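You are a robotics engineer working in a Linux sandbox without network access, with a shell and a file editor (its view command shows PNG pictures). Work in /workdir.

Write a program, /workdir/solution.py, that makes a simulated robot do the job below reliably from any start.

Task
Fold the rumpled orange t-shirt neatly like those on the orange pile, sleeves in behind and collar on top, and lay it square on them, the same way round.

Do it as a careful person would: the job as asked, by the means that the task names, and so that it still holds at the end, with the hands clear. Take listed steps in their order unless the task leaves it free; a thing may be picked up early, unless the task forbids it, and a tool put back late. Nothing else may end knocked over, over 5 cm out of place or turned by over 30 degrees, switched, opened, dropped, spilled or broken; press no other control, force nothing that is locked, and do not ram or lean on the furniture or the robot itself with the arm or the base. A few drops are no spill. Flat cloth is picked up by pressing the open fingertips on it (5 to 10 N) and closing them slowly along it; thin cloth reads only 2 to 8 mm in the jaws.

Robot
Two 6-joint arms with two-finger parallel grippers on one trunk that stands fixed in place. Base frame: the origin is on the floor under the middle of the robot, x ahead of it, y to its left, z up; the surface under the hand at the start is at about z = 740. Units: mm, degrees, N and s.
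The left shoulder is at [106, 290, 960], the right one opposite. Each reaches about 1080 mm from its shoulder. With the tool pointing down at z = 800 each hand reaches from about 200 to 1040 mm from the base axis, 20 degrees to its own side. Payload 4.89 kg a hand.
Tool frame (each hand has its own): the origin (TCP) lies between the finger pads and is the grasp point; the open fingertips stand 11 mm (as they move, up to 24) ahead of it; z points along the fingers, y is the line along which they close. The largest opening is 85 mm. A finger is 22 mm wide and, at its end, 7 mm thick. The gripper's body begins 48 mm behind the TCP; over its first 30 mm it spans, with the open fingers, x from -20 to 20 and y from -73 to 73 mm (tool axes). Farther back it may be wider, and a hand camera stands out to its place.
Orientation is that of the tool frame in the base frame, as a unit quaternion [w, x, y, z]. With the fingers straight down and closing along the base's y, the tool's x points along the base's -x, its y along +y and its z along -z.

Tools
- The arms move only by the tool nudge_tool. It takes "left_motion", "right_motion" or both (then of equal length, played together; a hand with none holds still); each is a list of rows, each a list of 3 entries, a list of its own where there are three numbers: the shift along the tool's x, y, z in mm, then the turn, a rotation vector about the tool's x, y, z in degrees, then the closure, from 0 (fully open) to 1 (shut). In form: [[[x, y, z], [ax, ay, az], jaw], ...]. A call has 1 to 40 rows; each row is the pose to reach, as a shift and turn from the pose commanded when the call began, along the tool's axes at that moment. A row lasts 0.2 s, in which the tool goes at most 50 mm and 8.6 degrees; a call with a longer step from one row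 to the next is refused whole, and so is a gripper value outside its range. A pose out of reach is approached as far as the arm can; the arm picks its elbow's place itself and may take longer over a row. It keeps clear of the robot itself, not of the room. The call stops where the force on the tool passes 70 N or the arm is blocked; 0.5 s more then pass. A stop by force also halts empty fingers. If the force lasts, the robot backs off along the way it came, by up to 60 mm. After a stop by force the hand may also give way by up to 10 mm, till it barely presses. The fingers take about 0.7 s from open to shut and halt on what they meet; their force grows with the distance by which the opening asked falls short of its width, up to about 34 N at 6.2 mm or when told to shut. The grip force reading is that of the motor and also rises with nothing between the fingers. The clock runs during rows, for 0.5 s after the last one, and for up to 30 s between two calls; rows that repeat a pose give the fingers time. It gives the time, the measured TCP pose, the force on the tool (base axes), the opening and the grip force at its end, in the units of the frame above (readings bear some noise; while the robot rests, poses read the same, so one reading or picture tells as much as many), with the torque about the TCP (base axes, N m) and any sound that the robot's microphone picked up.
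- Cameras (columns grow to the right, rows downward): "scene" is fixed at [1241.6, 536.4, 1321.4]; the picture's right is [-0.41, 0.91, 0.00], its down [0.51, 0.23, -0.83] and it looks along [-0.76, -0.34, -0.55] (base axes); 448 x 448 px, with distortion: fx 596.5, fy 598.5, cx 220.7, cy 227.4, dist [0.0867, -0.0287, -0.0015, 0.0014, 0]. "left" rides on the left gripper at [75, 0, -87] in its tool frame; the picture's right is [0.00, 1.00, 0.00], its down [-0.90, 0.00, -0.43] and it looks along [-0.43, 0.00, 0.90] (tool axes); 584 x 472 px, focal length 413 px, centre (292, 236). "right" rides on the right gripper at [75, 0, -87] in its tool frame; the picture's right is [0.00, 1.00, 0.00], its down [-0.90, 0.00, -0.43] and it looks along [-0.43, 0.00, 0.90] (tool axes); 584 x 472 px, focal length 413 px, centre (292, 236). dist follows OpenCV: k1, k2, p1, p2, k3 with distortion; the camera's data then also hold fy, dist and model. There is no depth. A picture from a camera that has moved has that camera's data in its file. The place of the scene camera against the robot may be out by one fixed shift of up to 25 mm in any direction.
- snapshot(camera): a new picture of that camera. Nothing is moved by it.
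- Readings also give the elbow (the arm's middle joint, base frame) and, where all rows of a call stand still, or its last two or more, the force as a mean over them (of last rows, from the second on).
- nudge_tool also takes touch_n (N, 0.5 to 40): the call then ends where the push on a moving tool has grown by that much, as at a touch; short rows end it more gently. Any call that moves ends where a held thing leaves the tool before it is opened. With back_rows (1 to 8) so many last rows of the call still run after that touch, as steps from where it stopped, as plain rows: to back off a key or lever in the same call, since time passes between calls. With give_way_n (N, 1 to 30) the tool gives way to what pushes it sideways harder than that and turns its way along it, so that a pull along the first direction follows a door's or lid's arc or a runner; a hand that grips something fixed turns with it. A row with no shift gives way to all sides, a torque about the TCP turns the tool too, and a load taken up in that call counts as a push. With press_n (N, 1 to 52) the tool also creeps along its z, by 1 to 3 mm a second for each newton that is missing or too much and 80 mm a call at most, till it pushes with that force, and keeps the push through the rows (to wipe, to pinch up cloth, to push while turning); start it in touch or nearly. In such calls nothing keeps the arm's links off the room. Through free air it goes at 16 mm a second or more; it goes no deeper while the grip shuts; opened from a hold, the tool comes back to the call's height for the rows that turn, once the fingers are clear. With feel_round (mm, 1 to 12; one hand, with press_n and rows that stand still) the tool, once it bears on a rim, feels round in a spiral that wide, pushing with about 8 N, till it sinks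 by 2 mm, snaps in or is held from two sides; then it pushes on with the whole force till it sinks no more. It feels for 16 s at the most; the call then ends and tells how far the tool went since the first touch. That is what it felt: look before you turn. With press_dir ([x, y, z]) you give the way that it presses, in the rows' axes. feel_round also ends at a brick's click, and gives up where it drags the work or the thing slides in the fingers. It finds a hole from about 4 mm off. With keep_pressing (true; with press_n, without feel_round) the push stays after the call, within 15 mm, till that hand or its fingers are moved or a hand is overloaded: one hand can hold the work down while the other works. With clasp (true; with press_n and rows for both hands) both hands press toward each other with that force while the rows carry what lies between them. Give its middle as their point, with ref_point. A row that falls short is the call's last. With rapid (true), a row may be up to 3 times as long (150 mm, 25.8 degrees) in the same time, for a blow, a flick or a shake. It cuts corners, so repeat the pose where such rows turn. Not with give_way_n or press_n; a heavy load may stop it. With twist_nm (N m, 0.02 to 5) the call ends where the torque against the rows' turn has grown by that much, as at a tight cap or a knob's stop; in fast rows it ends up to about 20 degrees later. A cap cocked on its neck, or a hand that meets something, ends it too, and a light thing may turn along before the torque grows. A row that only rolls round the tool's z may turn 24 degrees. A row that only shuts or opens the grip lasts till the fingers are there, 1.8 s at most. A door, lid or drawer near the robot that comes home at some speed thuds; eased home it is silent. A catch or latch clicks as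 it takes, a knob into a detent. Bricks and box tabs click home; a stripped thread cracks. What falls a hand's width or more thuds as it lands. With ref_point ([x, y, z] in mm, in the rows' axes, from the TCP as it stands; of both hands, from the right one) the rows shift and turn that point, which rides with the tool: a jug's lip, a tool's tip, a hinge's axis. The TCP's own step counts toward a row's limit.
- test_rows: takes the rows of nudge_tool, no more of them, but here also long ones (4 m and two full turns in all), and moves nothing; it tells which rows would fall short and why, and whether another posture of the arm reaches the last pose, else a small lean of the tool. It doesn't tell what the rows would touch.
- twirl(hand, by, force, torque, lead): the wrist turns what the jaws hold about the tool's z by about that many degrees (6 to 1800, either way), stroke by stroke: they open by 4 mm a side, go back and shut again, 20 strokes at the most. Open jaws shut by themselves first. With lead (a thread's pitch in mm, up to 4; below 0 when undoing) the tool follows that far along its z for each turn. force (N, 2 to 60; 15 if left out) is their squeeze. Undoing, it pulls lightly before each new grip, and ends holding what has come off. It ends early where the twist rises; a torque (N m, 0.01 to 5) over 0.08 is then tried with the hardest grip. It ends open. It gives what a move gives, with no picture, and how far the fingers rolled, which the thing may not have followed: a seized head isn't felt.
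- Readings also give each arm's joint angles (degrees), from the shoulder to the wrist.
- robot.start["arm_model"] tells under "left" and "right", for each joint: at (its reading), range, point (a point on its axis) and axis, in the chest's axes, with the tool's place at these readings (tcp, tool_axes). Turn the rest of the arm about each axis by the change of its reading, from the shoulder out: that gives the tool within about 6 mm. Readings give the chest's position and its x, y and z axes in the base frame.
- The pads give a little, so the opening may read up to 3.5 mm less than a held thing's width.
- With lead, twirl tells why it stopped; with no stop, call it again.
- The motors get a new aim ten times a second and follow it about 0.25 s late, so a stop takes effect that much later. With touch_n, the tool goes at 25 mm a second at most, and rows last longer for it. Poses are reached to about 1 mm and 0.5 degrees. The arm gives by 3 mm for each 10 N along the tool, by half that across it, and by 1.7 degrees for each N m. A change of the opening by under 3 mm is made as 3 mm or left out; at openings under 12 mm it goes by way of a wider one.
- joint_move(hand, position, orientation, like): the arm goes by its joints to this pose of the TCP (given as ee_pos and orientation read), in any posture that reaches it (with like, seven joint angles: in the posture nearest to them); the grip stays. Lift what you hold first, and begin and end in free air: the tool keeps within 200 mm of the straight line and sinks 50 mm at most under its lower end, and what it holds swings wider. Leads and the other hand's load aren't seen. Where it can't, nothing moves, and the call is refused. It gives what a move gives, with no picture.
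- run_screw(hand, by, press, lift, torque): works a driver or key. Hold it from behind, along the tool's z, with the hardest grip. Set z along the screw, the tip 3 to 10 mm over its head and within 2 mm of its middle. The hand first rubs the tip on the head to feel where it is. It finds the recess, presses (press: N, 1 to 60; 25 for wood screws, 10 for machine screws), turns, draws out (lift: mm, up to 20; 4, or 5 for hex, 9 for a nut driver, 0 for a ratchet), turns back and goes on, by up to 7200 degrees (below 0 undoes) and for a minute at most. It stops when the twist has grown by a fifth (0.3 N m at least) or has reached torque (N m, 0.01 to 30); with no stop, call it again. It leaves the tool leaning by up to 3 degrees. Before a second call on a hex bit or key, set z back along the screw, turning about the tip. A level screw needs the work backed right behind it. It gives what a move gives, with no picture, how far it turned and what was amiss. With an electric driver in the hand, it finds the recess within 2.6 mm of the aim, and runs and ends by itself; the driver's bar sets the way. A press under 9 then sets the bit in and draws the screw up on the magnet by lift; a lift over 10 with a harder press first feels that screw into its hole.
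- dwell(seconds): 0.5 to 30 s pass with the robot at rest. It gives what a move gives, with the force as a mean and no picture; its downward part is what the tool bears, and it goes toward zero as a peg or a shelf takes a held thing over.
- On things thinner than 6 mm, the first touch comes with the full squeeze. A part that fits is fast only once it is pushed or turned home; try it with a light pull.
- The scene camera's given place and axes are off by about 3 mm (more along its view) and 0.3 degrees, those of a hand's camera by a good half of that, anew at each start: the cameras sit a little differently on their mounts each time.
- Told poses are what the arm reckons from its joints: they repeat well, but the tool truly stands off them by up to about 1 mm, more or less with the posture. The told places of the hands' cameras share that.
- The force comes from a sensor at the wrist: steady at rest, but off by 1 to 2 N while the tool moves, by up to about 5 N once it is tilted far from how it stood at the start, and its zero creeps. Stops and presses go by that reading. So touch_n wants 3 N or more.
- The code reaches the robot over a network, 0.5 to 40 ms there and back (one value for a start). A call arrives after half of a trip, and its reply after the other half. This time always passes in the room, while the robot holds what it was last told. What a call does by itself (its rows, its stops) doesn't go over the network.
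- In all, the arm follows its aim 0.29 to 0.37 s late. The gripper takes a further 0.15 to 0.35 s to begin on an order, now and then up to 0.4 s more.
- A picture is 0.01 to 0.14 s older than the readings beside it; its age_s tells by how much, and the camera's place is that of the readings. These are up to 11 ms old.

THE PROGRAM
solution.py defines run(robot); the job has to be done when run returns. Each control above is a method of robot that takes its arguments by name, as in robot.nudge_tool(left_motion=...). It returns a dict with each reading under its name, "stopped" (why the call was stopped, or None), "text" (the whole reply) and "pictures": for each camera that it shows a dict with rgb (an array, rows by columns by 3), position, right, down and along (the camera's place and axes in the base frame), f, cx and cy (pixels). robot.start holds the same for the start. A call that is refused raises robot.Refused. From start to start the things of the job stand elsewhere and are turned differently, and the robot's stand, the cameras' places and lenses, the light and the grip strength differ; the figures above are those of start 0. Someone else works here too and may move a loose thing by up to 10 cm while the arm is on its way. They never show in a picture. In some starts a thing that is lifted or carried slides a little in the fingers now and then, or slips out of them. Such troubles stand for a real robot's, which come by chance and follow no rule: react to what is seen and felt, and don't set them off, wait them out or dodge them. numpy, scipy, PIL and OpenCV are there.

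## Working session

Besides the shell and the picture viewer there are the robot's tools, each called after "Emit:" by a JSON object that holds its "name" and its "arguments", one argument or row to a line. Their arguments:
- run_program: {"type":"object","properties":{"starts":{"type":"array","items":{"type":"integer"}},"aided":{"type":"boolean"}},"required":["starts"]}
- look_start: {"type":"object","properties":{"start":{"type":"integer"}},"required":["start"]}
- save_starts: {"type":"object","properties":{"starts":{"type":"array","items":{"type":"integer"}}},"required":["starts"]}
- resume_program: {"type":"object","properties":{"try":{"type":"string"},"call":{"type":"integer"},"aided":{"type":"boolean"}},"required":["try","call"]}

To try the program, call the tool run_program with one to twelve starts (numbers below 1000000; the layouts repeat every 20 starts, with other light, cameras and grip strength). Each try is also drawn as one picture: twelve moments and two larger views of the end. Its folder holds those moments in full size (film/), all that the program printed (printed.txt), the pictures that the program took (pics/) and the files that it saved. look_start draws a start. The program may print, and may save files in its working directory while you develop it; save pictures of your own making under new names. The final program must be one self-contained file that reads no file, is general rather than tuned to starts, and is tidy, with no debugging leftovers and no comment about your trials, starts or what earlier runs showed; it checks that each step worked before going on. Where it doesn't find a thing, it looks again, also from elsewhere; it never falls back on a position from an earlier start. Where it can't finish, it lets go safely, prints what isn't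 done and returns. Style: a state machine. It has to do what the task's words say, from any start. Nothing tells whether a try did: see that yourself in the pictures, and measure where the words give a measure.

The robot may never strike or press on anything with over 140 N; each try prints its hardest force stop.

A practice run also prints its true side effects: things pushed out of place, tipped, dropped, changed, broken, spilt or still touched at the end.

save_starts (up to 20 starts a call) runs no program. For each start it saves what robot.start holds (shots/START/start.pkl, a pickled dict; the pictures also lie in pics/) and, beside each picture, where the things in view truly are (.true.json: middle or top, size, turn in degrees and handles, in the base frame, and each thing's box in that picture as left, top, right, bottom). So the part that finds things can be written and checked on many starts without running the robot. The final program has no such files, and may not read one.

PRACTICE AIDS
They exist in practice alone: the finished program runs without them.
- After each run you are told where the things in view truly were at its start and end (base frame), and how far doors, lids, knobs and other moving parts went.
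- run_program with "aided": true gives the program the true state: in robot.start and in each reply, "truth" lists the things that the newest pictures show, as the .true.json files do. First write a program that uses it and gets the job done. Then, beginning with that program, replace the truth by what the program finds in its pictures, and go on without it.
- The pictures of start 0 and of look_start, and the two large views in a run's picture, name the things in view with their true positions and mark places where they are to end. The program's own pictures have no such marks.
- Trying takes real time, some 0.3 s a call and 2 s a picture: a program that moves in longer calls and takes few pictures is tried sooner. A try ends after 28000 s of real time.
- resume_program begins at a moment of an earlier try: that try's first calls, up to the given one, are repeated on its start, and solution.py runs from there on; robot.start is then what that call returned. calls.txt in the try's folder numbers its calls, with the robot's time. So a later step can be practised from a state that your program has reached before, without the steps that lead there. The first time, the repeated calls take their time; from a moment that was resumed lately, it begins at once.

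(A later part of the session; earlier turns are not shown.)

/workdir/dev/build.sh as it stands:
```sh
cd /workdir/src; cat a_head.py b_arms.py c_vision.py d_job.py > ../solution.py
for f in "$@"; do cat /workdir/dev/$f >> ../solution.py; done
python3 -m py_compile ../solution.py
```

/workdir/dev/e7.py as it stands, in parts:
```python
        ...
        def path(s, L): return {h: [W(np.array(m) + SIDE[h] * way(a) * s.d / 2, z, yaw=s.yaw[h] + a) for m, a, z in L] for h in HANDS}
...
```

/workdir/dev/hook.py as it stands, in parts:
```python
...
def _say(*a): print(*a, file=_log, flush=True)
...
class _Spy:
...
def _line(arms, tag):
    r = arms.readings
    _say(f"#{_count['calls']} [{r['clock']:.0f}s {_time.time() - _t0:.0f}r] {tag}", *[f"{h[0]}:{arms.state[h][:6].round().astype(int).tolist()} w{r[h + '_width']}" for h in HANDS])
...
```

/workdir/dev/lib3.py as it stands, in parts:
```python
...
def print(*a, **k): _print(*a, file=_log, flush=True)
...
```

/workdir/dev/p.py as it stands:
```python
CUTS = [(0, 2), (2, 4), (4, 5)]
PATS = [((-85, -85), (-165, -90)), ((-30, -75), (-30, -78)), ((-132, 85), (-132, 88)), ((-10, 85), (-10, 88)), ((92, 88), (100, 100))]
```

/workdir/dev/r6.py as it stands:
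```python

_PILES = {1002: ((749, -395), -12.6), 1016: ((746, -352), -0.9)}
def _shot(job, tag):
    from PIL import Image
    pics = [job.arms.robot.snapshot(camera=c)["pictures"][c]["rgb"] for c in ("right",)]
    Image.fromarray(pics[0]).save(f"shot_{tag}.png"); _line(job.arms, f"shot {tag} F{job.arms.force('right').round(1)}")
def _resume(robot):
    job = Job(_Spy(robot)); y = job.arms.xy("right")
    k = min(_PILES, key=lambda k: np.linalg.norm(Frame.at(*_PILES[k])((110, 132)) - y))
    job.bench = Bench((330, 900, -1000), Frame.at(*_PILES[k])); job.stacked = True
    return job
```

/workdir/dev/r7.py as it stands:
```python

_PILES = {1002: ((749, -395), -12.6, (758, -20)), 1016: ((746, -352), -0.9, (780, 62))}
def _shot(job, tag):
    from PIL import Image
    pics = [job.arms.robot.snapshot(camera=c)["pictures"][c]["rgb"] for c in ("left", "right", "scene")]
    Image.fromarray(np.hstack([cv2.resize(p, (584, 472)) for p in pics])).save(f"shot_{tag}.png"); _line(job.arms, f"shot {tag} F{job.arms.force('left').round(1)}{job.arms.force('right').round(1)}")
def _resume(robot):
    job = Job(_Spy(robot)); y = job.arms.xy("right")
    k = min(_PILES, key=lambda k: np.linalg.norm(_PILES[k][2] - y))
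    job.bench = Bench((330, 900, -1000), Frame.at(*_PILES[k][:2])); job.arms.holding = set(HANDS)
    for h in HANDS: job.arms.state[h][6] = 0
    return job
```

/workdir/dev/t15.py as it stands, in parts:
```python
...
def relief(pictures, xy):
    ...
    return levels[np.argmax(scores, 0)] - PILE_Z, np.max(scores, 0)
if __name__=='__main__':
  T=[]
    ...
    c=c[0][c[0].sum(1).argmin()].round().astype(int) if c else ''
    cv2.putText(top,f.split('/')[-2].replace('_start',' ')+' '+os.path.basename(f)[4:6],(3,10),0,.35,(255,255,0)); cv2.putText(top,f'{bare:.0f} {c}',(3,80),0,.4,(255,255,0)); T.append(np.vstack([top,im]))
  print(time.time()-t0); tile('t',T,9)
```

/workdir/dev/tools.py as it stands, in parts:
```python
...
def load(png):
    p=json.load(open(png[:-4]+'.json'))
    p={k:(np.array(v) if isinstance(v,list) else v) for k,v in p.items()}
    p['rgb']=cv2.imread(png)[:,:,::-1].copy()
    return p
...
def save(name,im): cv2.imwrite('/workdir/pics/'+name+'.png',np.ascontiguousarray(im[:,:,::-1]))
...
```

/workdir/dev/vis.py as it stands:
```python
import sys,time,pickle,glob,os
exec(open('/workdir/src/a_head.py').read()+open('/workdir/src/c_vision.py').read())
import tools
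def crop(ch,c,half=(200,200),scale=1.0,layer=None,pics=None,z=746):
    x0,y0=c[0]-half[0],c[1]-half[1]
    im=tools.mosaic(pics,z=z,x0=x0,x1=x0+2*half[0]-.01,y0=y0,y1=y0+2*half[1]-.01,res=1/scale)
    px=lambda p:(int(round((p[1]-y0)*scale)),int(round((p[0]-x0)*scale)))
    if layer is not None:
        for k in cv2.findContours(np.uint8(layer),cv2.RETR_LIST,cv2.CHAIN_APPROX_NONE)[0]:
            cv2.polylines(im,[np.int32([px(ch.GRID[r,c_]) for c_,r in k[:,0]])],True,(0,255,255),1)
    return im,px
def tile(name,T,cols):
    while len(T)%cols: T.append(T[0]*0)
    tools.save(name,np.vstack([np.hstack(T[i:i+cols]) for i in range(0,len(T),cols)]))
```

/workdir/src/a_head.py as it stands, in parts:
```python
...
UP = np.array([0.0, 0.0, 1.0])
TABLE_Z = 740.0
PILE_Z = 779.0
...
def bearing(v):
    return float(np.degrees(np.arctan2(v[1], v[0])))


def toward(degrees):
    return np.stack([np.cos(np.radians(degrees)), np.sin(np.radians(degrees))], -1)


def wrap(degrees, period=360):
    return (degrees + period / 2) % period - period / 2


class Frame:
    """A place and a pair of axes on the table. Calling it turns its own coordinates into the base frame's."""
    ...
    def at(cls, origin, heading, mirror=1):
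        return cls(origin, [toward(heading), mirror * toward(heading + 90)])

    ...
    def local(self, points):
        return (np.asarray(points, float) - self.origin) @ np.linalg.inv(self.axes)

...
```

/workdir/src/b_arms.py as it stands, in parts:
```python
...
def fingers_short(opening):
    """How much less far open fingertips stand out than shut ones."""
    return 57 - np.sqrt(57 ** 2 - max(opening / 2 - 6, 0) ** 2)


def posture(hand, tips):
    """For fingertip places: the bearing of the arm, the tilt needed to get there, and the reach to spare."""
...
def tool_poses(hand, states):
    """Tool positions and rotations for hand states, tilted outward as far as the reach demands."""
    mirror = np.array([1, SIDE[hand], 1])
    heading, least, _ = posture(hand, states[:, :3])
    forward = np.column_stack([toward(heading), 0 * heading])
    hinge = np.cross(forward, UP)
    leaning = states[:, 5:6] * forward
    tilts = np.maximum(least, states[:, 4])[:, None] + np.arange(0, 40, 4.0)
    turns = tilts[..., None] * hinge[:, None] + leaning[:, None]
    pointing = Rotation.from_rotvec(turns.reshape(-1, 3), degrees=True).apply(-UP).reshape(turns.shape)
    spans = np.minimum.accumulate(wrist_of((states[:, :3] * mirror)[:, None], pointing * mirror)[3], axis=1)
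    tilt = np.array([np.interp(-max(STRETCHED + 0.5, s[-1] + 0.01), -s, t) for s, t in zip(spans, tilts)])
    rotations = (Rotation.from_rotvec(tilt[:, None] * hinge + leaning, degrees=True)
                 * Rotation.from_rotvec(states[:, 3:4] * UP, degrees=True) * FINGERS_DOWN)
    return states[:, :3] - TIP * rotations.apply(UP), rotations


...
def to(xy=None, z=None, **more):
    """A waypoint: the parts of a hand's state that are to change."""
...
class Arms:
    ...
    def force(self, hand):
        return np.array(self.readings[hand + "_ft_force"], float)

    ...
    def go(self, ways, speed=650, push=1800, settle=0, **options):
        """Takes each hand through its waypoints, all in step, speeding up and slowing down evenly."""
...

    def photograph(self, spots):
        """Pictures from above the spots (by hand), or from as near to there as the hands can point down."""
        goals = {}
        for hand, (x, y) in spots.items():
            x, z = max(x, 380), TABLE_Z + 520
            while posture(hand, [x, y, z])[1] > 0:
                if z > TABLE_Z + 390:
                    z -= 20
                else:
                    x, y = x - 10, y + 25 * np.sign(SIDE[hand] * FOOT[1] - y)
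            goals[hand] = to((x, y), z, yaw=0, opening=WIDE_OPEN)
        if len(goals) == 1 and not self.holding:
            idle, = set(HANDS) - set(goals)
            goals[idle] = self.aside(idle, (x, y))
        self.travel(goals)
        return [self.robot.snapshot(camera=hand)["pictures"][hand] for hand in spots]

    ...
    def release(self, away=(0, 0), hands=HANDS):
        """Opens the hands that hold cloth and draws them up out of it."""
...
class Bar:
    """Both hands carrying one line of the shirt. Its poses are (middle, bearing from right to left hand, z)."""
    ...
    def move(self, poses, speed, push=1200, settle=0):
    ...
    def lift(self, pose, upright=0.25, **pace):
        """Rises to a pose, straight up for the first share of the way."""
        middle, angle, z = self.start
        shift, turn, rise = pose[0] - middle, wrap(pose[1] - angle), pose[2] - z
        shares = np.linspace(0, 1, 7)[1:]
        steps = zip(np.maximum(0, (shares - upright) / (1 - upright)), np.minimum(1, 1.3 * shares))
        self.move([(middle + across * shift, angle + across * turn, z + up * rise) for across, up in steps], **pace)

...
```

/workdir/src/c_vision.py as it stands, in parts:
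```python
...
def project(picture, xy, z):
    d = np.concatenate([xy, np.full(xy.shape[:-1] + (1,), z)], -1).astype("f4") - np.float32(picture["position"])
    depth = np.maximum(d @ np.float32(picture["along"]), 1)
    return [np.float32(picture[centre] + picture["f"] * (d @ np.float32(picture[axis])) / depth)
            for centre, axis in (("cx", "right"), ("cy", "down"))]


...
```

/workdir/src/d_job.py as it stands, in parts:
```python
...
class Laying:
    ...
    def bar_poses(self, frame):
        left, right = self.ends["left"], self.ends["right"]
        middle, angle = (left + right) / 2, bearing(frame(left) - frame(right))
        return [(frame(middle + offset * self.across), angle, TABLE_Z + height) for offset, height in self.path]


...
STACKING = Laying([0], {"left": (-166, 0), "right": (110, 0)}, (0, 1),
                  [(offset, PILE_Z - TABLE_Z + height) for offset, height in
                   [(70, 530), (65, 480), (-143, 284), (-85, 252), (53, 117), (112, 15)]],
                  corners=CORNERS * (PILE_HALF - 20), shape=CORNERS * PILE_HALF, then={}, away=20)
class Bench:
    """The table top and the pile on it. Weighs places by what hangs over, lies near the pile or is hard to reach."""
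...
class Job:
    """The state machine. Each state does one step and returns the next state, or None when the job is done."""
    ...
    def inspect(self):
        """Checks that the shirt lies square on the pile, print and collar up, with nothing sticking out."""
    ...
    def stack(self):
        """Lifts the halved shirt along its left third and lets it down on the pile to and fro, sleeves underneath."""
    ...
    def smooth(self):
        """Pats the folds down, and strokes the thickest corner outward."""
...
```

View /workdir/pics/t.png

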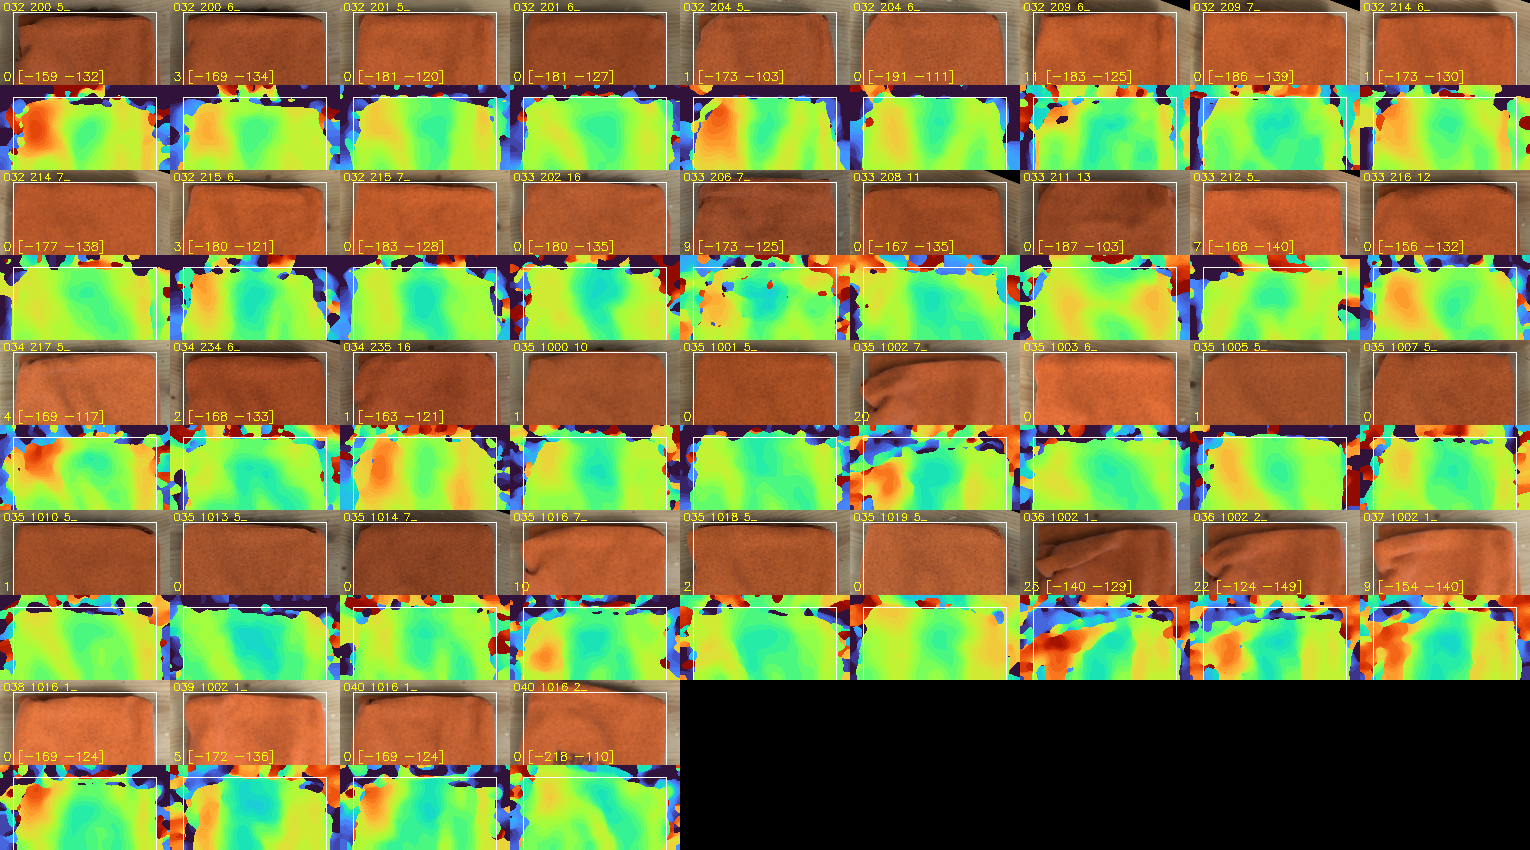

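```bash
cd /workdir/dev; python3 - <<'EOF'
s=open('../src/b_arms.py').read()
a='''    def photograph(self, spots):
        """Pictures from above the spots (by hand), or from as near to there as the hands can point down."""
        goals = {}
        for hand, (x, y) in spots.items():
            x, z = max(x, 380), TABLE_Z + 520
'''
b='''    def photograph(self, spots, height=520):
        """Pictures from above the spots (by hand), or from as near to there as the hands can point down."""
        goals = {}
        for hand, (x, y) in spots.items():
            x, z = max(x, 380), TABLE_Z + height
'''
assert a in s; open('../src/b_arms.py','w').write(s.replace(a,b))
EOF
cat > close.py <<'EOF'
def _close(job, tag):
    pile = job.bench.pile; pics = []
    for spot in ((-185, -130), (-185, -50), (-115, -90)): pics += job.arms.photograph({"right": pile(spot)}, 240)
    _pickle.dump((pics, job.arms.robot.last.get("truth", []), (pile.origin, pile.axes)), open(f"close_{tag}.pkl", "wb"))
EOF
cat > r9.py <<'EOF'
def run(robot):
    job = _resume(robot); arms, pile = job.arms, job.bench.pile
    above = PILE_Z + 80
    _close(job, "0")
    for i, (start, end, z, opening) in enumerate(STROKES):
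        arms.go({"right": [to(pile(start), above, yaw=pile.heading, opening=opening)]})
        arms.go({"right": [to(z=PILE_Z + z), to(pile(end))]}, speed=100, push=600, settle=1)
        _close(job, i + 1)
    job.inspect()
EOF
echo 'STROKES = [((-100, -85), (-145, -88), 15, 60), ((-110, -85), (-150, -88), 15, 60)]' > p.py; bash build.sh hook.py r6.py close.py r9.py p.py
cat > t16.py <<'EOF'
exec(open('/workdir/dev/t15.py').read().split("if __name__")[0])
T=[]
for f in sorted(sum([glob.glob(f'/workdir/runs/{r}/close_*.pkl') for r in sys.argv[1:]],[])):
    pics,tr,pile=pickle.load(open(f,'rb')); F=Frame(*pile)
    L=np.stack(np.mgrid[-210:-70:1.,-170:0:1.],-1)
    H,b=relief(pics,F(L))
    im=cv2.applyColorMap(np.clip((H+18)/84*255,0,255).astype('u1'),cv2.COLORMAP_TURBO)[:,:,::-1].copy()
    sc=cv2.applyColorMap(np.clip(b/6*255,0,255).astype('u1'),cv2.COLORMAP_TURBO)[:,:,::-1].copy()
    u,v=project(pics[2],F(L),795.); top=cv2.remap(pics[2]['rgb'],u,v,cv2.INTER_LINEAR)
    g=lambda s,t:(int((t+170)),int((s+210)))
    for i in (top,im): cv2.rectangle(i,g(-186,-143),g(186,143),(255,255,255),1)
    band=(np.abs(L[0,:,1]+85)<=25); rows=(L[:,0,0]>=-176)&(L[:,0,0]<=-100)
    bare=(H[rows][:,band]<7).mean(1).sum()
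    c=[F.local(np.array(t['corners'])[:,:2]) for t in tr if 'neck' in t]
    c=c[0][c[0].sum(1).argmin()].round().astype(int) if c else ''
    cv2.putText(top,f.split('/')[-2].replace('_start',' ')+' '+os.path.basename(f)[6:-4],(3,10),0,.35,(255,255,0)); cv2.putText(top,f'{bare:.0f} {c}',(3,130),0,.4,(255,255,0)); T.append(np.vstack([top,im,sc]))
tile('t',[cv2.resize(t,None,fx=1.5,fy=1.5) for t in T] if len(T)<8 else T,min(len(T),10))
EOF
```

```text
(no output)
```

Emit:
{"name": "resume_program", "arguments": {
  "try": "035_start1002",
  "call": 101,
  "aided": true
}}

```text
start 1002: the program ran to its end; ended at 215 s after 30 calls; force stops 0; side effects: crew pile was pushed out of place; picture: runs/041_start1002/film.png
truly, at the start (base frame, mm): orange t-shirt middle [692.0, -400.0, 781.0], its own corners (two of the hem, then the upper outer ends) [[550.0, -415.0, 742.0], [685.0, -383.0, 741.0], [645.0, -505.0, 743.0], [597.0, -355.0, 741.0]], the middle of its top edge [824.0, -351.0, 749.0], 13% lying open
truly, at the end (base frame, mm): orange t-shirt middle [729.0, -386.0, 792.0], its own corners (two of the hem, then the upper outer ends) [[881.0, -391.0, 781.0], [858.0, -486.0, 781.0], [776.0, -342.0, 780.0], [794.0, -424.0, 784.0]], the middle of its top edge [903.0, -438.0, 781.0], 28% lying open; folded orange t-shirt middle [748.0, -392.0, 769.0], turned -103.0 degrees; folded orange t-shirt middle [761.0, -399.0, 749.0], turned -105.0 degrees
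```

```bash
cd /workdir/dev; cut -c1-200 ../runs/041_start1002/log.txt; python3 t16.py '041*'
```

```text
     print 1904.0 [-20. -14.]
#30 [214s 183r] inspect -> put_pile_back l:[420, 450, 1100, 0, 0, 0] w83.3 r:[834, -291, 1120, 0, 0, 0] w85.1
   pile [ 749. -395.] -12.6 [([748.0, -392.0], -13.0), ([761.0, -399.0], -15.0)]
   truth [-21, 4] [[128, 33], [126, -65], [15, 58], [50, -18]] [160, -8] [[-169, 133], [-173, -143], [124, -135], [137, 124]] 0.28 825.0
```

View /workdir/pics/t.png

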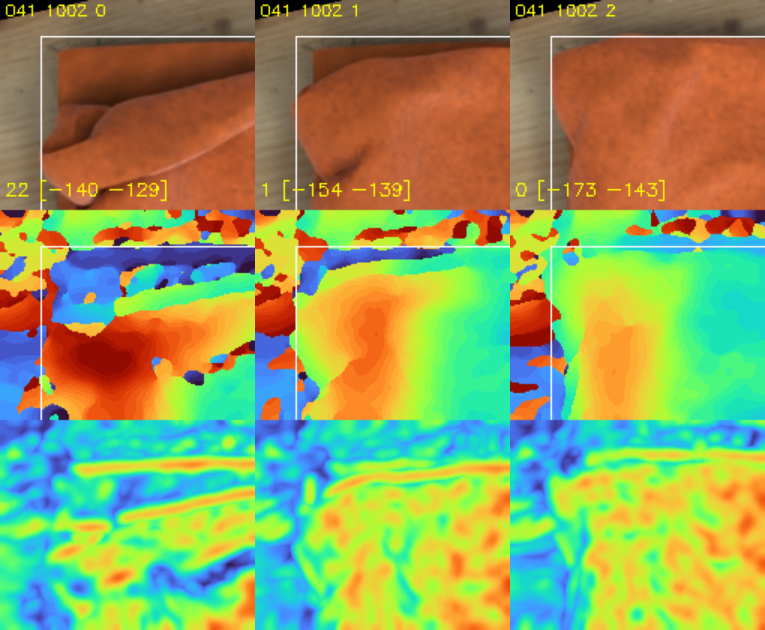

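```bash
cd /workdir/dev; cat > r11.py <<'EOF'
_P101 = {1002: ((749, -395), -12.6)}
def run(robot):
    if robot.start["left_width"] > 20:
        job = Job(_Spy(robot)); job.bench = Bench((330, 900, -1000), Frame.at(*_P101[1002])); arms = job.arms
    else:
        job = _resume(robot); arms, goal = job.arms, job.bench.pile
        hang, *down = STACKING.bar_poses(goal)
        bar = Bar(arms, stretch=5)
        bar.lift(hang, upright=0.4, speed=350, push=700, settle=3)
        for a, b in CUTS: bar.move(down[a:b], speed=220)
        arms.release(away=STACKING.away * goal.axes[1])
    pile = job.bench.pile; above = PILE_Z + 80
    _close(job, "0")
    for i, (start, end, z, opening) in enumerate(STROKES):
        arms.go({"right": [to(pile(start), above, yaw=pile.heading, opening=opening)]})
        arms.go({"right": [to(z=PILE_Z + z), to(pile(end))]}, speed=100, push=600, settle=1)
        _close(job, i + 1)
    job.inspect()
    if PAT: job.smooth(); job.inspect()
EOF
cat > p.py <<'EOF'
STROKES = [((-75, -88), (-170, -90), 27, 50)]
CUTS = [(0, 2), (2, 4), (4, 5)]; PAT = False
EOF
bash build.sh hook.py r7.py close.py r11.py p.py
```

```text
(no output)
```

Emit:
{"name": "resume_program", "arguments": {
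  "try": "035_start1002",
  "call": 101,
  "aided": true
}}

```text
start 1002: the program ran to its end; ended at 205 s after 22 calls; force stops 0; side effects: crew pile was pushed out of place; picture: runs/042_start1002/film.png
truly, at the start (base frame, mm): orange t-shirt middle [692.0, -400.0, 781.0], its own corners (two of the hem, then the upper outer ends) [[550.0, -415.0, 742.0], [685.0, -383.0, 741.0], [645.0, -505.0, 743.0], [597.0, -355.0, 741.0]], the middle of its top edge [824.0, -351.0, 749.0], 13% lying open
truly, at the end (base frame, mm): orange t-shirt middle [722.0, -385.0, 792.0], its own corners (two of the hem, then the upper outer ends) [[875.0, -398.0, 781.0], [838.0, -495.0, 781.0], [773.0, -345.0, 780.0], [785.0, -425.0, 784.0]], the middle of its top edge [889.0, -450.0, 781.0], 28% lying open; folded orange t-shirt middle [748.0, -392.0, 769.0], turned -103.0 degrees; folded orange t-shirt middle [761.0, -399.0, 749.0], turned -105.0 degrees
```

Emit:
{"name": "resume_program", "arguments": {
  "try": "035_start1016",
  "call": 97,
  "aided": true
}}

```text
start 1016: the program ran to its end; ended at 196 s after 27 calls; force stops 0; side effects: crew pile was pushed out of place; picture: runs/043_start1016/film.png
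truly, at the start (base frame, mm): orange t-shirt middle [751.0, 0.0, 781.0], its own corners (two of the hem, then the upper outer ends) [[610.0, 17.0, 742.0], [748.0, 18.0, 741.0], [682.0, -92.0, 743.0], [668.0, 64.0, 741.0]], the middle of its top edge [891.0, 18.0, 749.0], 13% lying open; folded orange t-shirt middle [794.0, -483.0, 769.0], turned -91.0 degrees; folded orange t-shirt middle [812.0, -492.0, 749.0], turned -93.0 degrees
truly, at the end (base frame, mm): orange t-shirt middle [710.0, -359.0, 793.0], its own corners (two of the hem, then the upper outer ends) [[874.0, -324.0, 781.0], [834.0, -434.0, 781.0], [744.0, -331.0, 782.0], [767.0, -397.0, 787.0]], the middle of its top edge [884.0, -390.0, 786.0], 26% lying open; folded orange t-shirt middle [746.0, -349.0, 769.0], turned -91.0 degrees; folded orange t-shirt middle [763.0, -359.0, 749.0], turned -94.0 degrees
inspect: the shirt does not lie square on the pile
```

```bash
cd /workdir/dev; grep -hE "print|truth" ../runs/04[23]*/log.txt | cut -c1-200; python3 fin2.py 042_start1002 043_start1016 041_start1002 039_start1002; python3 t16.py '04[23]*'
```

```text
     print 1704.0 [-21. -12.]
   truth [-29, 4] [[124, 25], [109, -78], [13, 54], [42, -21]] [149, -23] [[-172, 134], [-195, -124], [111, -142], [137, 124]] 0.28 829.0
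     print 1256.0 [-55. -14.]
   truth [-36, -8] [[128, 30], [89, -81], [-2, 21], [22, -45]] [139, -36] [[-167, 134], [-202, -126], [68, -172], [144, 88]] 0.26 830.0
```

View /workdir/pics/f.png

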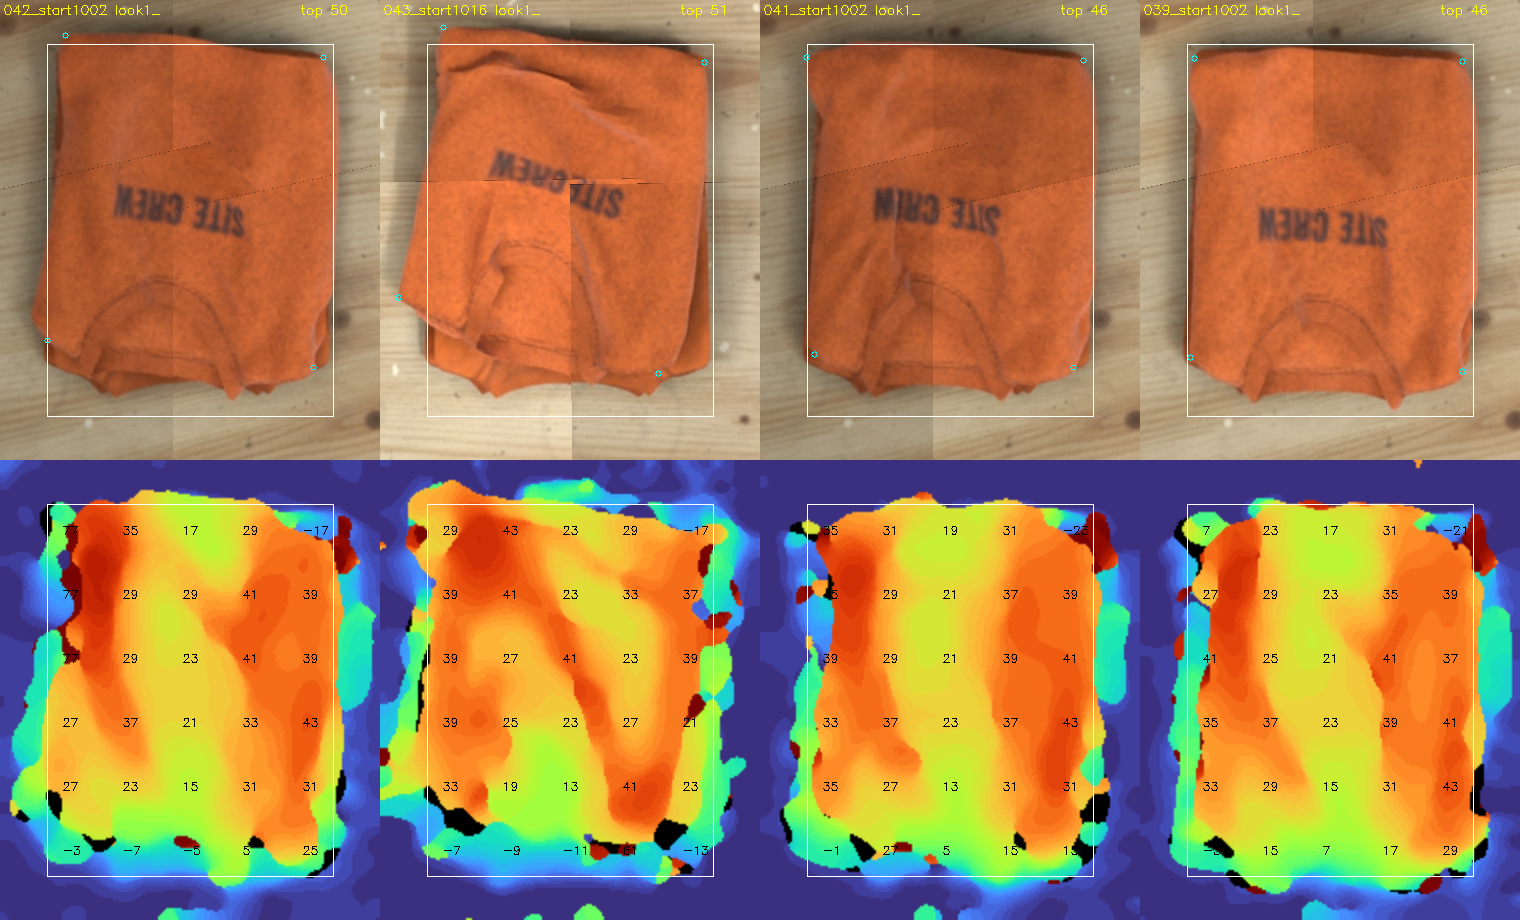

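```bash
cd /workdir/dev; cat > t17.py <<'EOF'
exec(open('/workdir/dev/t15.py').read().split("if __name__")[0])
for f in sorted(sum([glob.glob(f'/workdir/runs/{r}/close_*.pkl') for r in sys.argv[1:]],[])):
    pics,tr,pile=pickle.load(open(f,'rb')); F=Frame(*pile)
    c=[F.local(np.array(t['corners'])[:,:2]) for t in tr if 'neck' in t]
    c=c[0][c[0].sum(1).argmin()].round().astype(int) if c else ''
    out=[]
    for cell in (1.,1.5):
        L=np.stack(np.mgrid[-210:-70:cell,-170:0:cell],-1); H,b=relief(pics,F(L))
        for t0,t1 in ((-110,-60),(-120,-70),(-125,-85)):
            band=(L[0,:,1]>=t0)&(L[0,:,1]<=t1); rows=(L[:,0,0]>=-176)&(L[:,0,0]<=-100)
            out.append([round((H[rows][:,band]<h).mean(1).sum()*cell) for h in (7,14)])
    print(f[13:],c,out)
EOF
python3 t17.py '04[123]*'
```

```text
/041_start1002/close_0.pkl [-140 -129] [[22, 25], [26, 28], [34, 34], [22, 26], [27, 30], [37, 37]]
/041_start1002/close_1.pkl [-154 -139] [[1, 1], [2, 2], [3, 3], [0, 0], [1, 1], [2, 2]]
/041_start1002/close_2.pkl [-173 -143] [[0, 0], [0, 0], [0, 0], [0, 0], [0, 0], [0, 0]]
/042_start1002/close_0.pkl [-140 -129] [[18, 23], [23, 27], [31, 34], [20, 24], [25, 29], [36, 37]]
/042_start1002/close_1.pkl [-195 -124] [[0, 0], [0, 0], [0, 3], [0, 0], [0, 0], [0, 4]]
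/043_start1016/close_0.pkl [-162 -121] [[13, 15], [15, 18], [18, 22], [14, 16], [17, 19], [21, 25]]
/043_start1016/close_1.pkl [-202 -126] [[0, 0], [0, 0], [1, 1], [0, 0], [0, 0], [1, 1]]
```

View /workdir/pics/t.png

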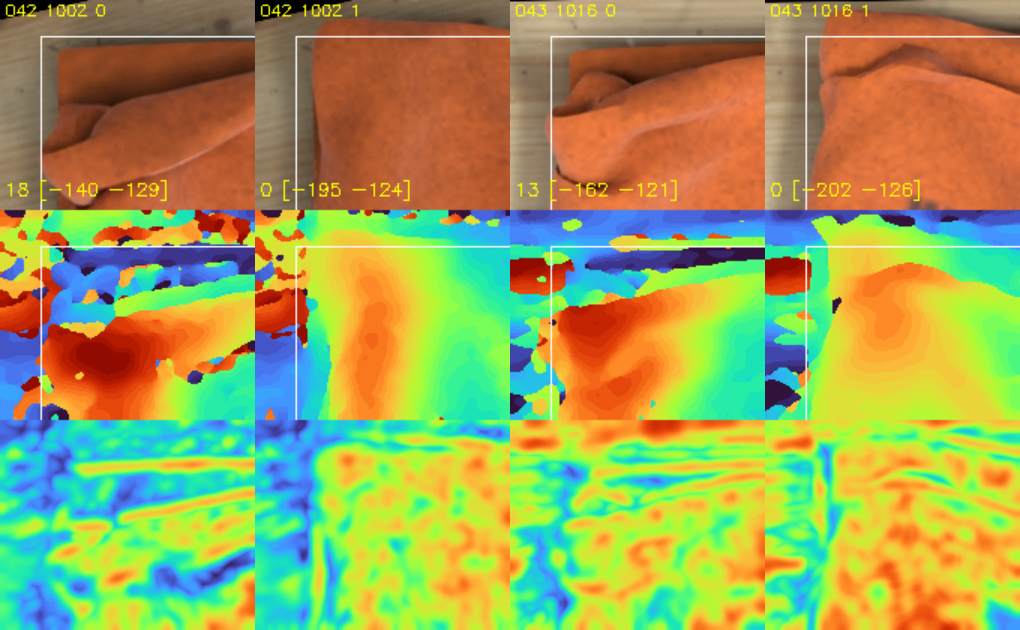

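```bash
cd /workdir/dev; python3 - <<'EOF'
import numpy as np, cv2
from PIL import Image
import tools
R=[]
for r in ('037_start1002','038_start1016'):
    a=[np.array(Image.open(f'/workdir/runs/{r}/shot_{i}.png')) for i in range(3)]
    R.append(np.hstack([a[0][:,:584],a[0][:,1168:],a[1][:,:584],a[1][:,1168:] if '1002' in r else a[2][:,:584]]))
tools.save('s',cv2.resize(np.vstack(R),None,fx=.85,fy=.85,interpolation=cv2.INTER_AREA))
EOF
```

```text
(no output)
```

View /workdir/pics/s.png

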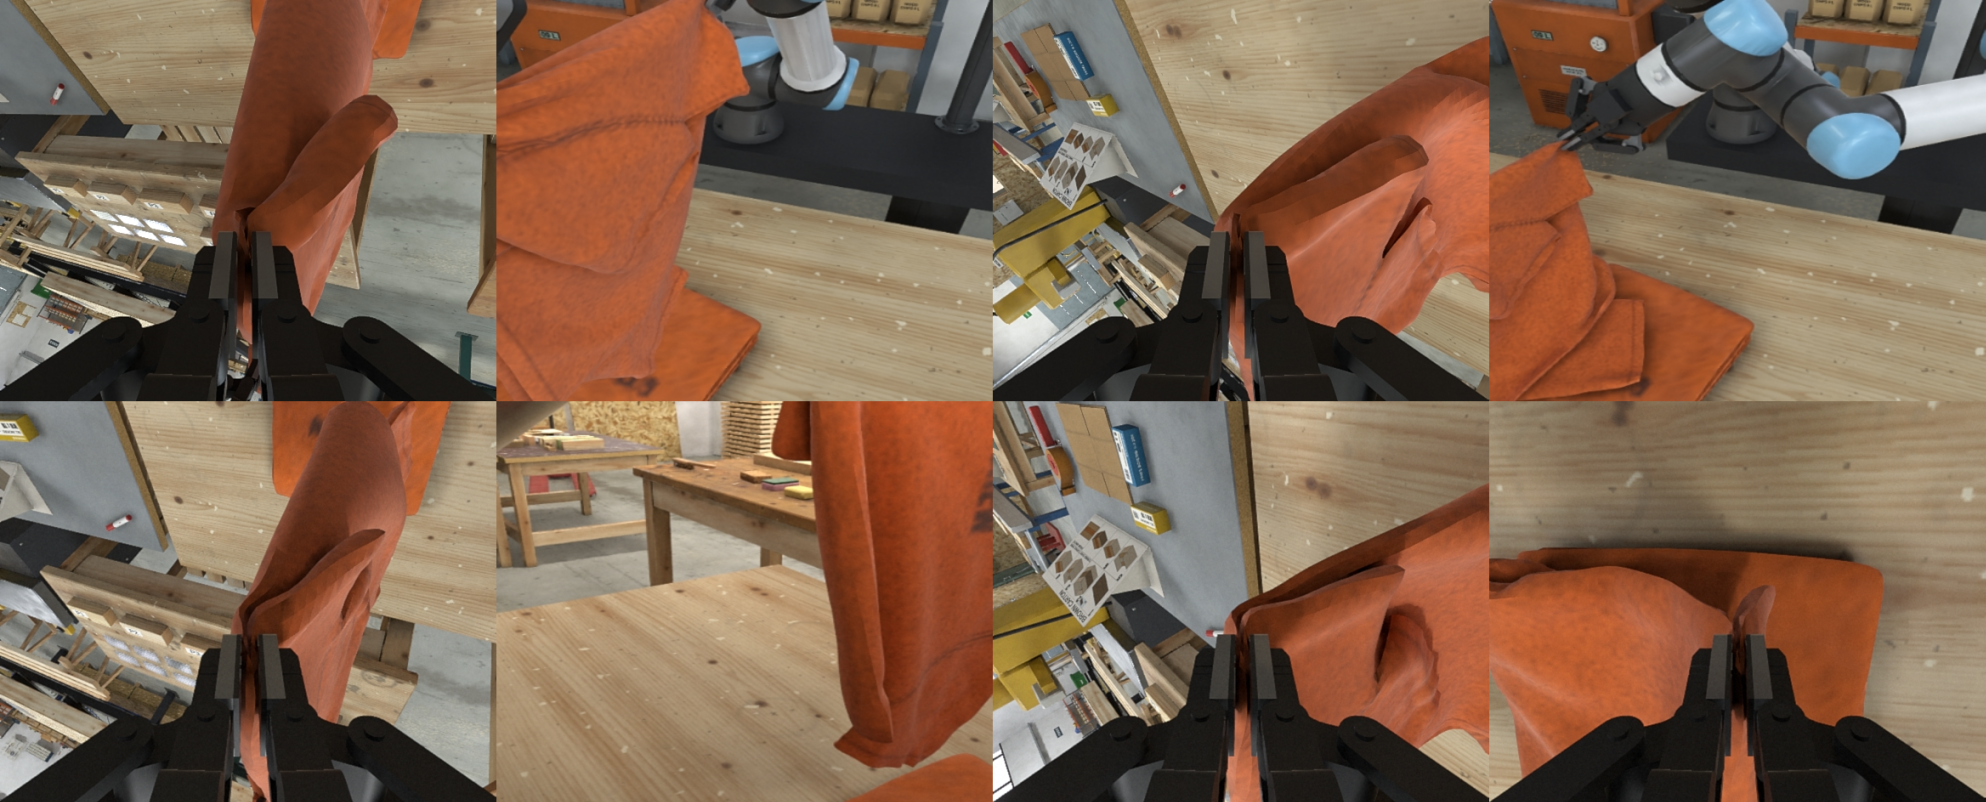

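```bash
cd /workdir/dev; cat > r12.py <<'EOF'
_P101 = {1002: ((749, -395), -12.6)}
def iron(job, anchor, way, z):
    arms, pile = job.arms, job.bench.pile
    def at(gap): return to(pile(np.add(anchor, gap / 2 * np.array(way))), PILE_Z + z - fingers_short(gap), opening=gap)
    yaw = wrap(bearing(pile(way) - pile.origin) + 90, 180)
    arms.go({"right": [to(z=max(arms.state["right"][2], PILE_Z + 80)), {**at(14), "z": PILE_Z + 80, "yaw": yaw}]})
    arms.go({"right": [at(14)]}, speed=100, push=600, settle=1); _line(arms, f"down {arms.force('right')}")
    arms.go({"right": [at(gap) for gap in (32, 50, 68, 85)]}, speed=16, push=200, settle=2); _line(arms, f"ironed {arms.force('right')}")
def run(robot):
    if robot.start["left_width"] > 20:
        job = Job(_Spy(robot)); job.bench = Bench((330, 900, -1000), Frame.at(*_P101[1002])); arms = job.arms
    else:
        job = _resume(robot); arms, goal = job.arms, job.bench.pile
        hang, *down = STACKING.bar_poses(goal)
        bar = Bar(arms, stretch=5)
        bar.lift(hang, upright=0.4, speed=350, push=700, settle=3)
        for a, b in CUTS: bar.move(down[a:b], speed=220)
        arms.release(away=STACKING.away * goal.axes[1])
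    _close(job, "0")
    for i, stroke in enumerate(STROKES):
        iron(job, *stroke); _close(job, i + 1)
    job.inspect()
    if PAT: job.smooth(); job.inspect()
EOF
cat > p.py <<'EOF'
STROKES = [((-72, -100), (-1, 0), 10)]
CUTS = [(0, 2), (2, 5)]; PAT = False
EOF
bash build.sh hook.py r7.py close.py r12.py p.py
```

```text
(no output)
```

Emit:
{"name": "resume_program", "arguments": {
  "try": "035_start1002",
  "call": 101,
  "aided": true
}}

```text
start 1002: the program ran to its end; ended at 209 s after 23 calls; force stops 0; side effects: crew pile was pushed out of place; picture: runs/044_start1002/film.png
truly, at the start (base frame, mm): orange t-shirt middle [692.0, -400.0, 781.0], its own corners (two of the hem, then the upper outer ends) [[550.0, -415.0, 742.0], [685.0, -383.0, 741.0], [645.0, -505.0, 743.0], [597.0, -355.0, 741.0]], the middle of its top edge [824.0, -351.0, 749.0], 13% lying open
truly, at the end (base frame, mm): orange t-shirt middle [736.0, -385.0, 792.0], its own corners (two of the hem, then the upper outer ends) [[883.0, -389.0, 781.0], [867.0, -480.0, 781.0], [778.0, -341.0, 780.0], [798.0, -422.0, 785.0]], the middle of its top edge [911.0, -431.0, 781.0], 28% lying open; folded orange t-shirt middle [748.0, -392.0, 769.0], turned -103.0 degrees; folded orange t-shirt middle [761.0, -399.0, 749.0], turned -105.0 degrees
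```

Emit:
{"name": "resume_program", "arguments": {
  "try": "035_start1016",
  "call": 97,
  "aided": true
}}

```text
start 1016: the program ran to its end; ended at 196 s after 27 calls; force stops 0; side effects: crew pile was pushed out of place; picture: runs/045_start1016/film.png
truly, at the start (base frame, mm): orange t-shirt middle [751.0, 0.0, 781.0], its own corners (two of the hem, then the upper outer ends) [[610.0, 17.0, 742.0], [748.0, 18.0, 741.0], [682.0, -92.0, 743.0], [668.0, 64.0, 741.0]], the middle of its top edge [891.0, 18.0, 749.0], 13% lying open; folded orange t-shirt middle [794.0, -483.0, 769.0], turned -91.0 degrees; folded orange t-shirt middle [812.0, -492.0, 749.0], turned -93.0 degrees
truly, at the end (base frame, mm): orange t-shirt middle [719.0, -356.0, 791.0], its own corners (two of the hem, then the upper outer ends) [[882.0, -310.0, 781.0], [846.0, -426.0, 781.0], [766.0, -325.0, 780.0], [776.0, -390.0, 787.0]], the middle of its top edge [893.0, -381.0, 781.0], 28% lying open; folded orange t-shirt middle [746.0, -349.0, 769.0], turned -91.0 degrees; folded orange t-shirt middle [763.0, -359.0, 749.0], turned -94.0 degrees
inspect: the shirt does not lie square on the pile
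```

```bash
cd /workdir/dev; grep -hE "print|truth|down|ironed" ../runs/04[45]*/log.txt | cut -c1-200; python3 fin2.py 044_start1002 045_start1016; python3 t16.py '04[45]*'; cat > both.py <<'EOF'
import numpy as np
from PIL import Image
a,b=[np.array(Image.open(f'/workdir/pics/{n}.png')) for n in 'ft']
h=max(len(a),len(b)); pad=lambda x:np.pad(x,((0,h-len(x)),(0,0),(0,0)))
Image.fromarray(np.hstack([pad(a),pad(b)])).save('/workdir/pics/b.png')
EOF
python3 both.py
```

```text
#8 [192s 72r] down [-1.1 -0.2  9.8] l:[420, 450, 1100, 0, 0, 0] w83.3 r:[650, -475, 789, 77, 0, 0] w14.0
#9 [196s 131r] ironed [ 2.8 -0.7  4.4] l:[420, 450, 1100, 0, 0, 0] w83.3 r:[615, -468, 776, 77, 0, 0] w86.0
     print 1892.0 [ 5. -6.]
   truth [-15, 7] [[129, 35], [134, -57], [17, 59], [54, -16]] [166, 0] [[-169, 132], [-148, -135], [129, -141], [141, 135]] 0.28 832.0
#12 [181s 198r] down [ 0.  -0.2  3.8] l:[420, 450, 1100, 0, 0, 0] w83.2 r:[665, -451, 789, 89, 0, 0] w14.5
#13 [184s 238r] ironed [ 2.3 -0.7  2.8] l:[420, 450, 1100, 0, 0, 0] w83.2 r:[630, -450, 776, 89, 0, 0] w85.5
     print 1740.0 [-20.  -5.]
   truth [-27, -4] [[135, 44], [101, -72], [20, 27], [31, -38]] [147, -27] [[-166, 130], [-197, -116], [106, -155], [150, 114]] 0.28 819.0
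```

View /workdir/pics/b.png

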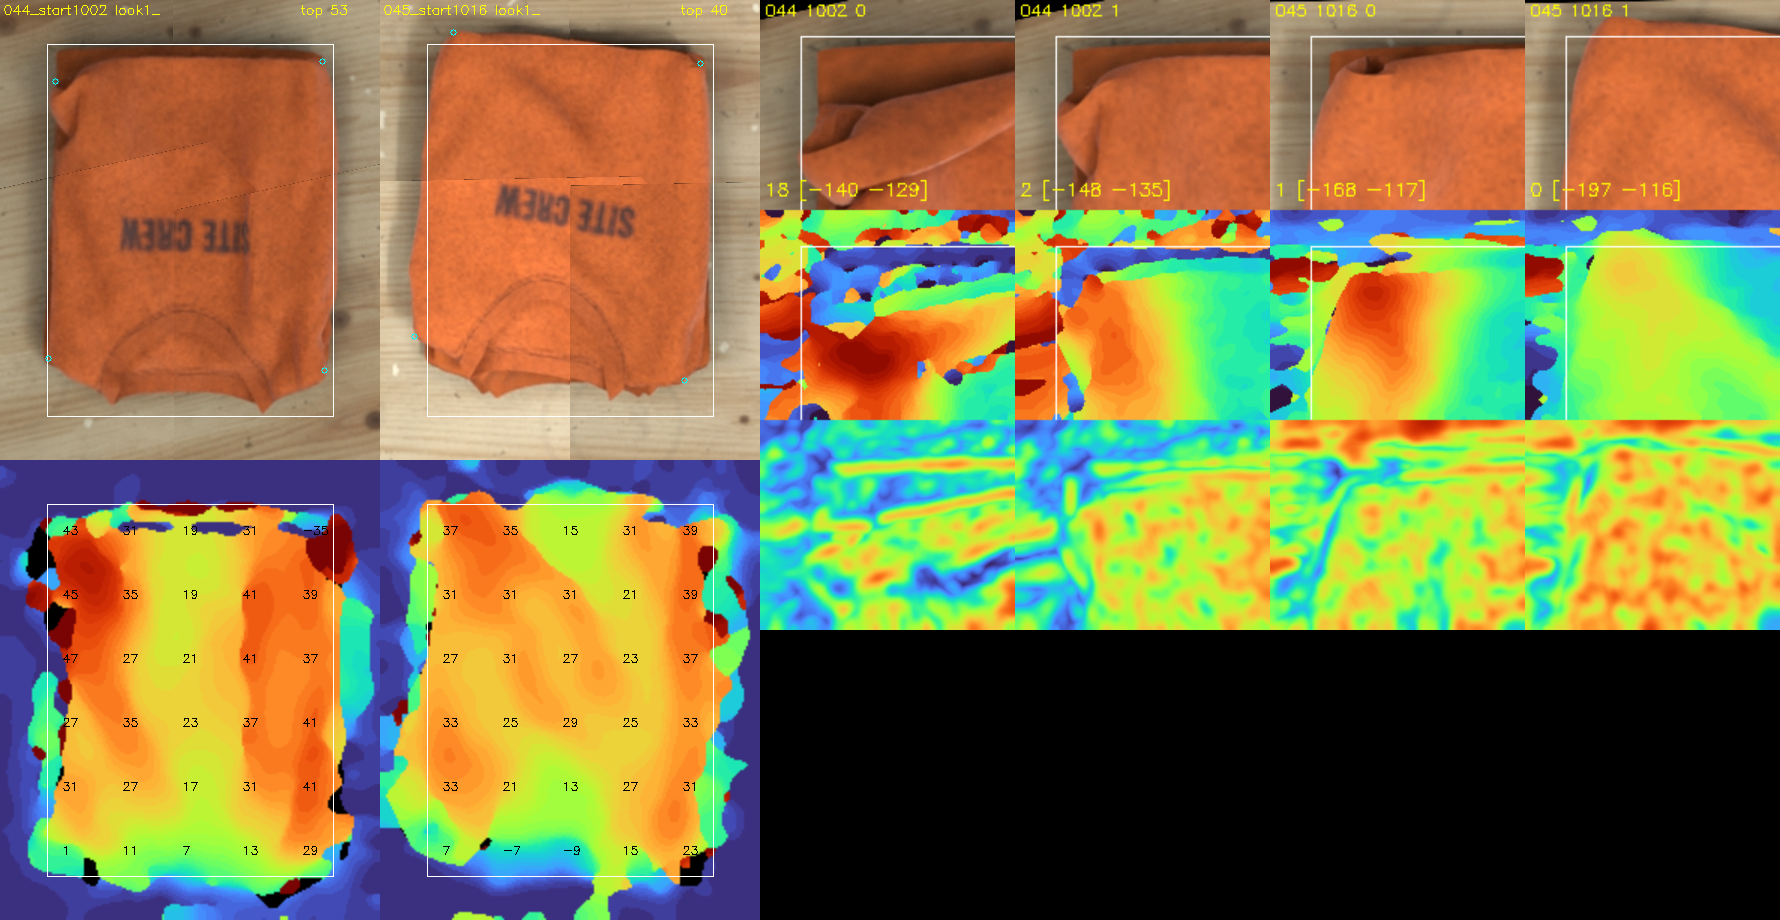

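```bash
cd /workdir/dev; python3 - <<'EOF'
s=open('../src/b_arms.py').read()
a='''    tilts = np.maximum(least, states[:, 4])[:, None] + np.arange(0, 40, 4.0)
'''
b='''    tilts = np.where(least > 0, np.maximum(least, states[:, 4]), states[:, 4])[:, None] + np.arange(0, 40, 4.0)
'''
assert a in s; open('../src/b_arms.py','w').write(s.replace(a,b))
s=open('r12.py').read()
i,j=s.index('def iron'),s.index('def run')
s=s[:i]+'''def iron(job, anchor, angle, slope=9):
    arms, pile = job.arms, job.bench.pile
    anchor, way = pile(anchor), toward(pile.heading + angle)
    off = np.radians(bearing(way) - posture("right", [*anchor, PILE_Z])[0])
    def at(gap): return to(anchor + gap / 2 * way, PILE_Z + 10 + gap / 2 * np.sin(np.radians(slope)) - fingers_short(gap), opening=gap)
    arms.go({"right": [to(z=max(arms.state["right"][2], PILE_Z + 80)),
                       {**at(16), **to(z=PILE_Z + 80, yaw=wrap(bearing(way) + 90, 180), tilt=slope * np.cos(off), lean=slope * np.sin(off))}]})
    _say("   z axis", tool_poses("right", arms.state["right"][None])[1].apply(UP).round(2), way.round(2))
    arms.go({"right": [at(16)]}, speed=100, push=600, settle=1); _line(arms, f"down {arms.force('right')}")
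    arms.go({"right": [at(gap) for gap in (16, 34, 52, 70, 85)]}, speed=16, push=200, settle=2, press_n=8); _line(arms, f"ironed {arms.force('right')}")
    arms.go({"right": [to(z=PILE_Z + 60), to(z=PILE_Z + 80, tilt=0, lean=0)]})
'''+s[j:]
open('r12.py','w').write(s)
EOF
cat > p.py <<'EOF'
STROKES = [((-72, -90), 180), ((-88, -112), 185)]
CUTS = [(0, 2), (2, 5)]; PAT = False
EOF
bash build.sh hook.py r7.py close.py r12.py p.py; python3 - <<'EOF'
exec(open('/workdir/src/a_head.py').read()+open('/workdir/src/b_arms.py').read())
a=np.array([700,-450.]); way=toward(167); off=np.radians(bearing(way)-posture("right",[*a,779])[0])
st=np.array([[*a,790,77,9*np.cos(off),9*np.sin(off),16]]); print(tool_poses("right",st)[1].apply(UP),way)
way=toward(220); off=np.radians(bearing(way)-posture("right",[*a,779])[0])
st=np.array([[*a,790,77,9*np.cos(off),9*np.sin(off),16]]); print(tool_poses("right",st)[1].apply(UP),way)
EOF
```

```text
[[-0.15242506  0.0351901  -0.98768834]] [-0.97437006  0.22495105]
[[-0.11983575 -0.10055414 -0.98768834]] [-0.76604444 -0.64278761]
```

Emit:
{"name": "resume_program", "arguments": {
  "try": "035_start1002",
  "call": 101,
  "aided": true
}}

```text
start 1002: the program ran to its end; ended at 224 s after 34 calls; force stops 0; side effects: crew pile was pushed out of place; picture: runs/046_start1002/film.png
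truly, at the start (base frame, mm): orange t-shirt middle [692.0, -400.0, 781.0], its own corners (two of the hem, then the upper outer ends) [[550.0, -415.0, 742.0], [685.0, -383.0, 741.0], [645.0, -505.0, 743.0], [597.0, -355.0, 741.0]], the middle of its top edge [824.0, -351.0, 749.0], 13% lying open
truly, at the end (base frame, mm): orange t-shirt middle [736.0, -385.0, 792.0], its own corners (two of the hem, then the upper outer ends) [[883.0, -389.0, 781.0], [866.0, -480.0, 781.0], [778.0, -341.0, 780.0], [798.0, -422.0, 784.0]], the middle of its top edge [910.0, -431.0, 781.0], 28% lying open; folded orange t-shirt middle [748.0, -392.0, 769.0], turned -103.0 degrees; folded orange t-shirt middle [761.0, -399.0, 749.0], turned -105.0 degrees
```

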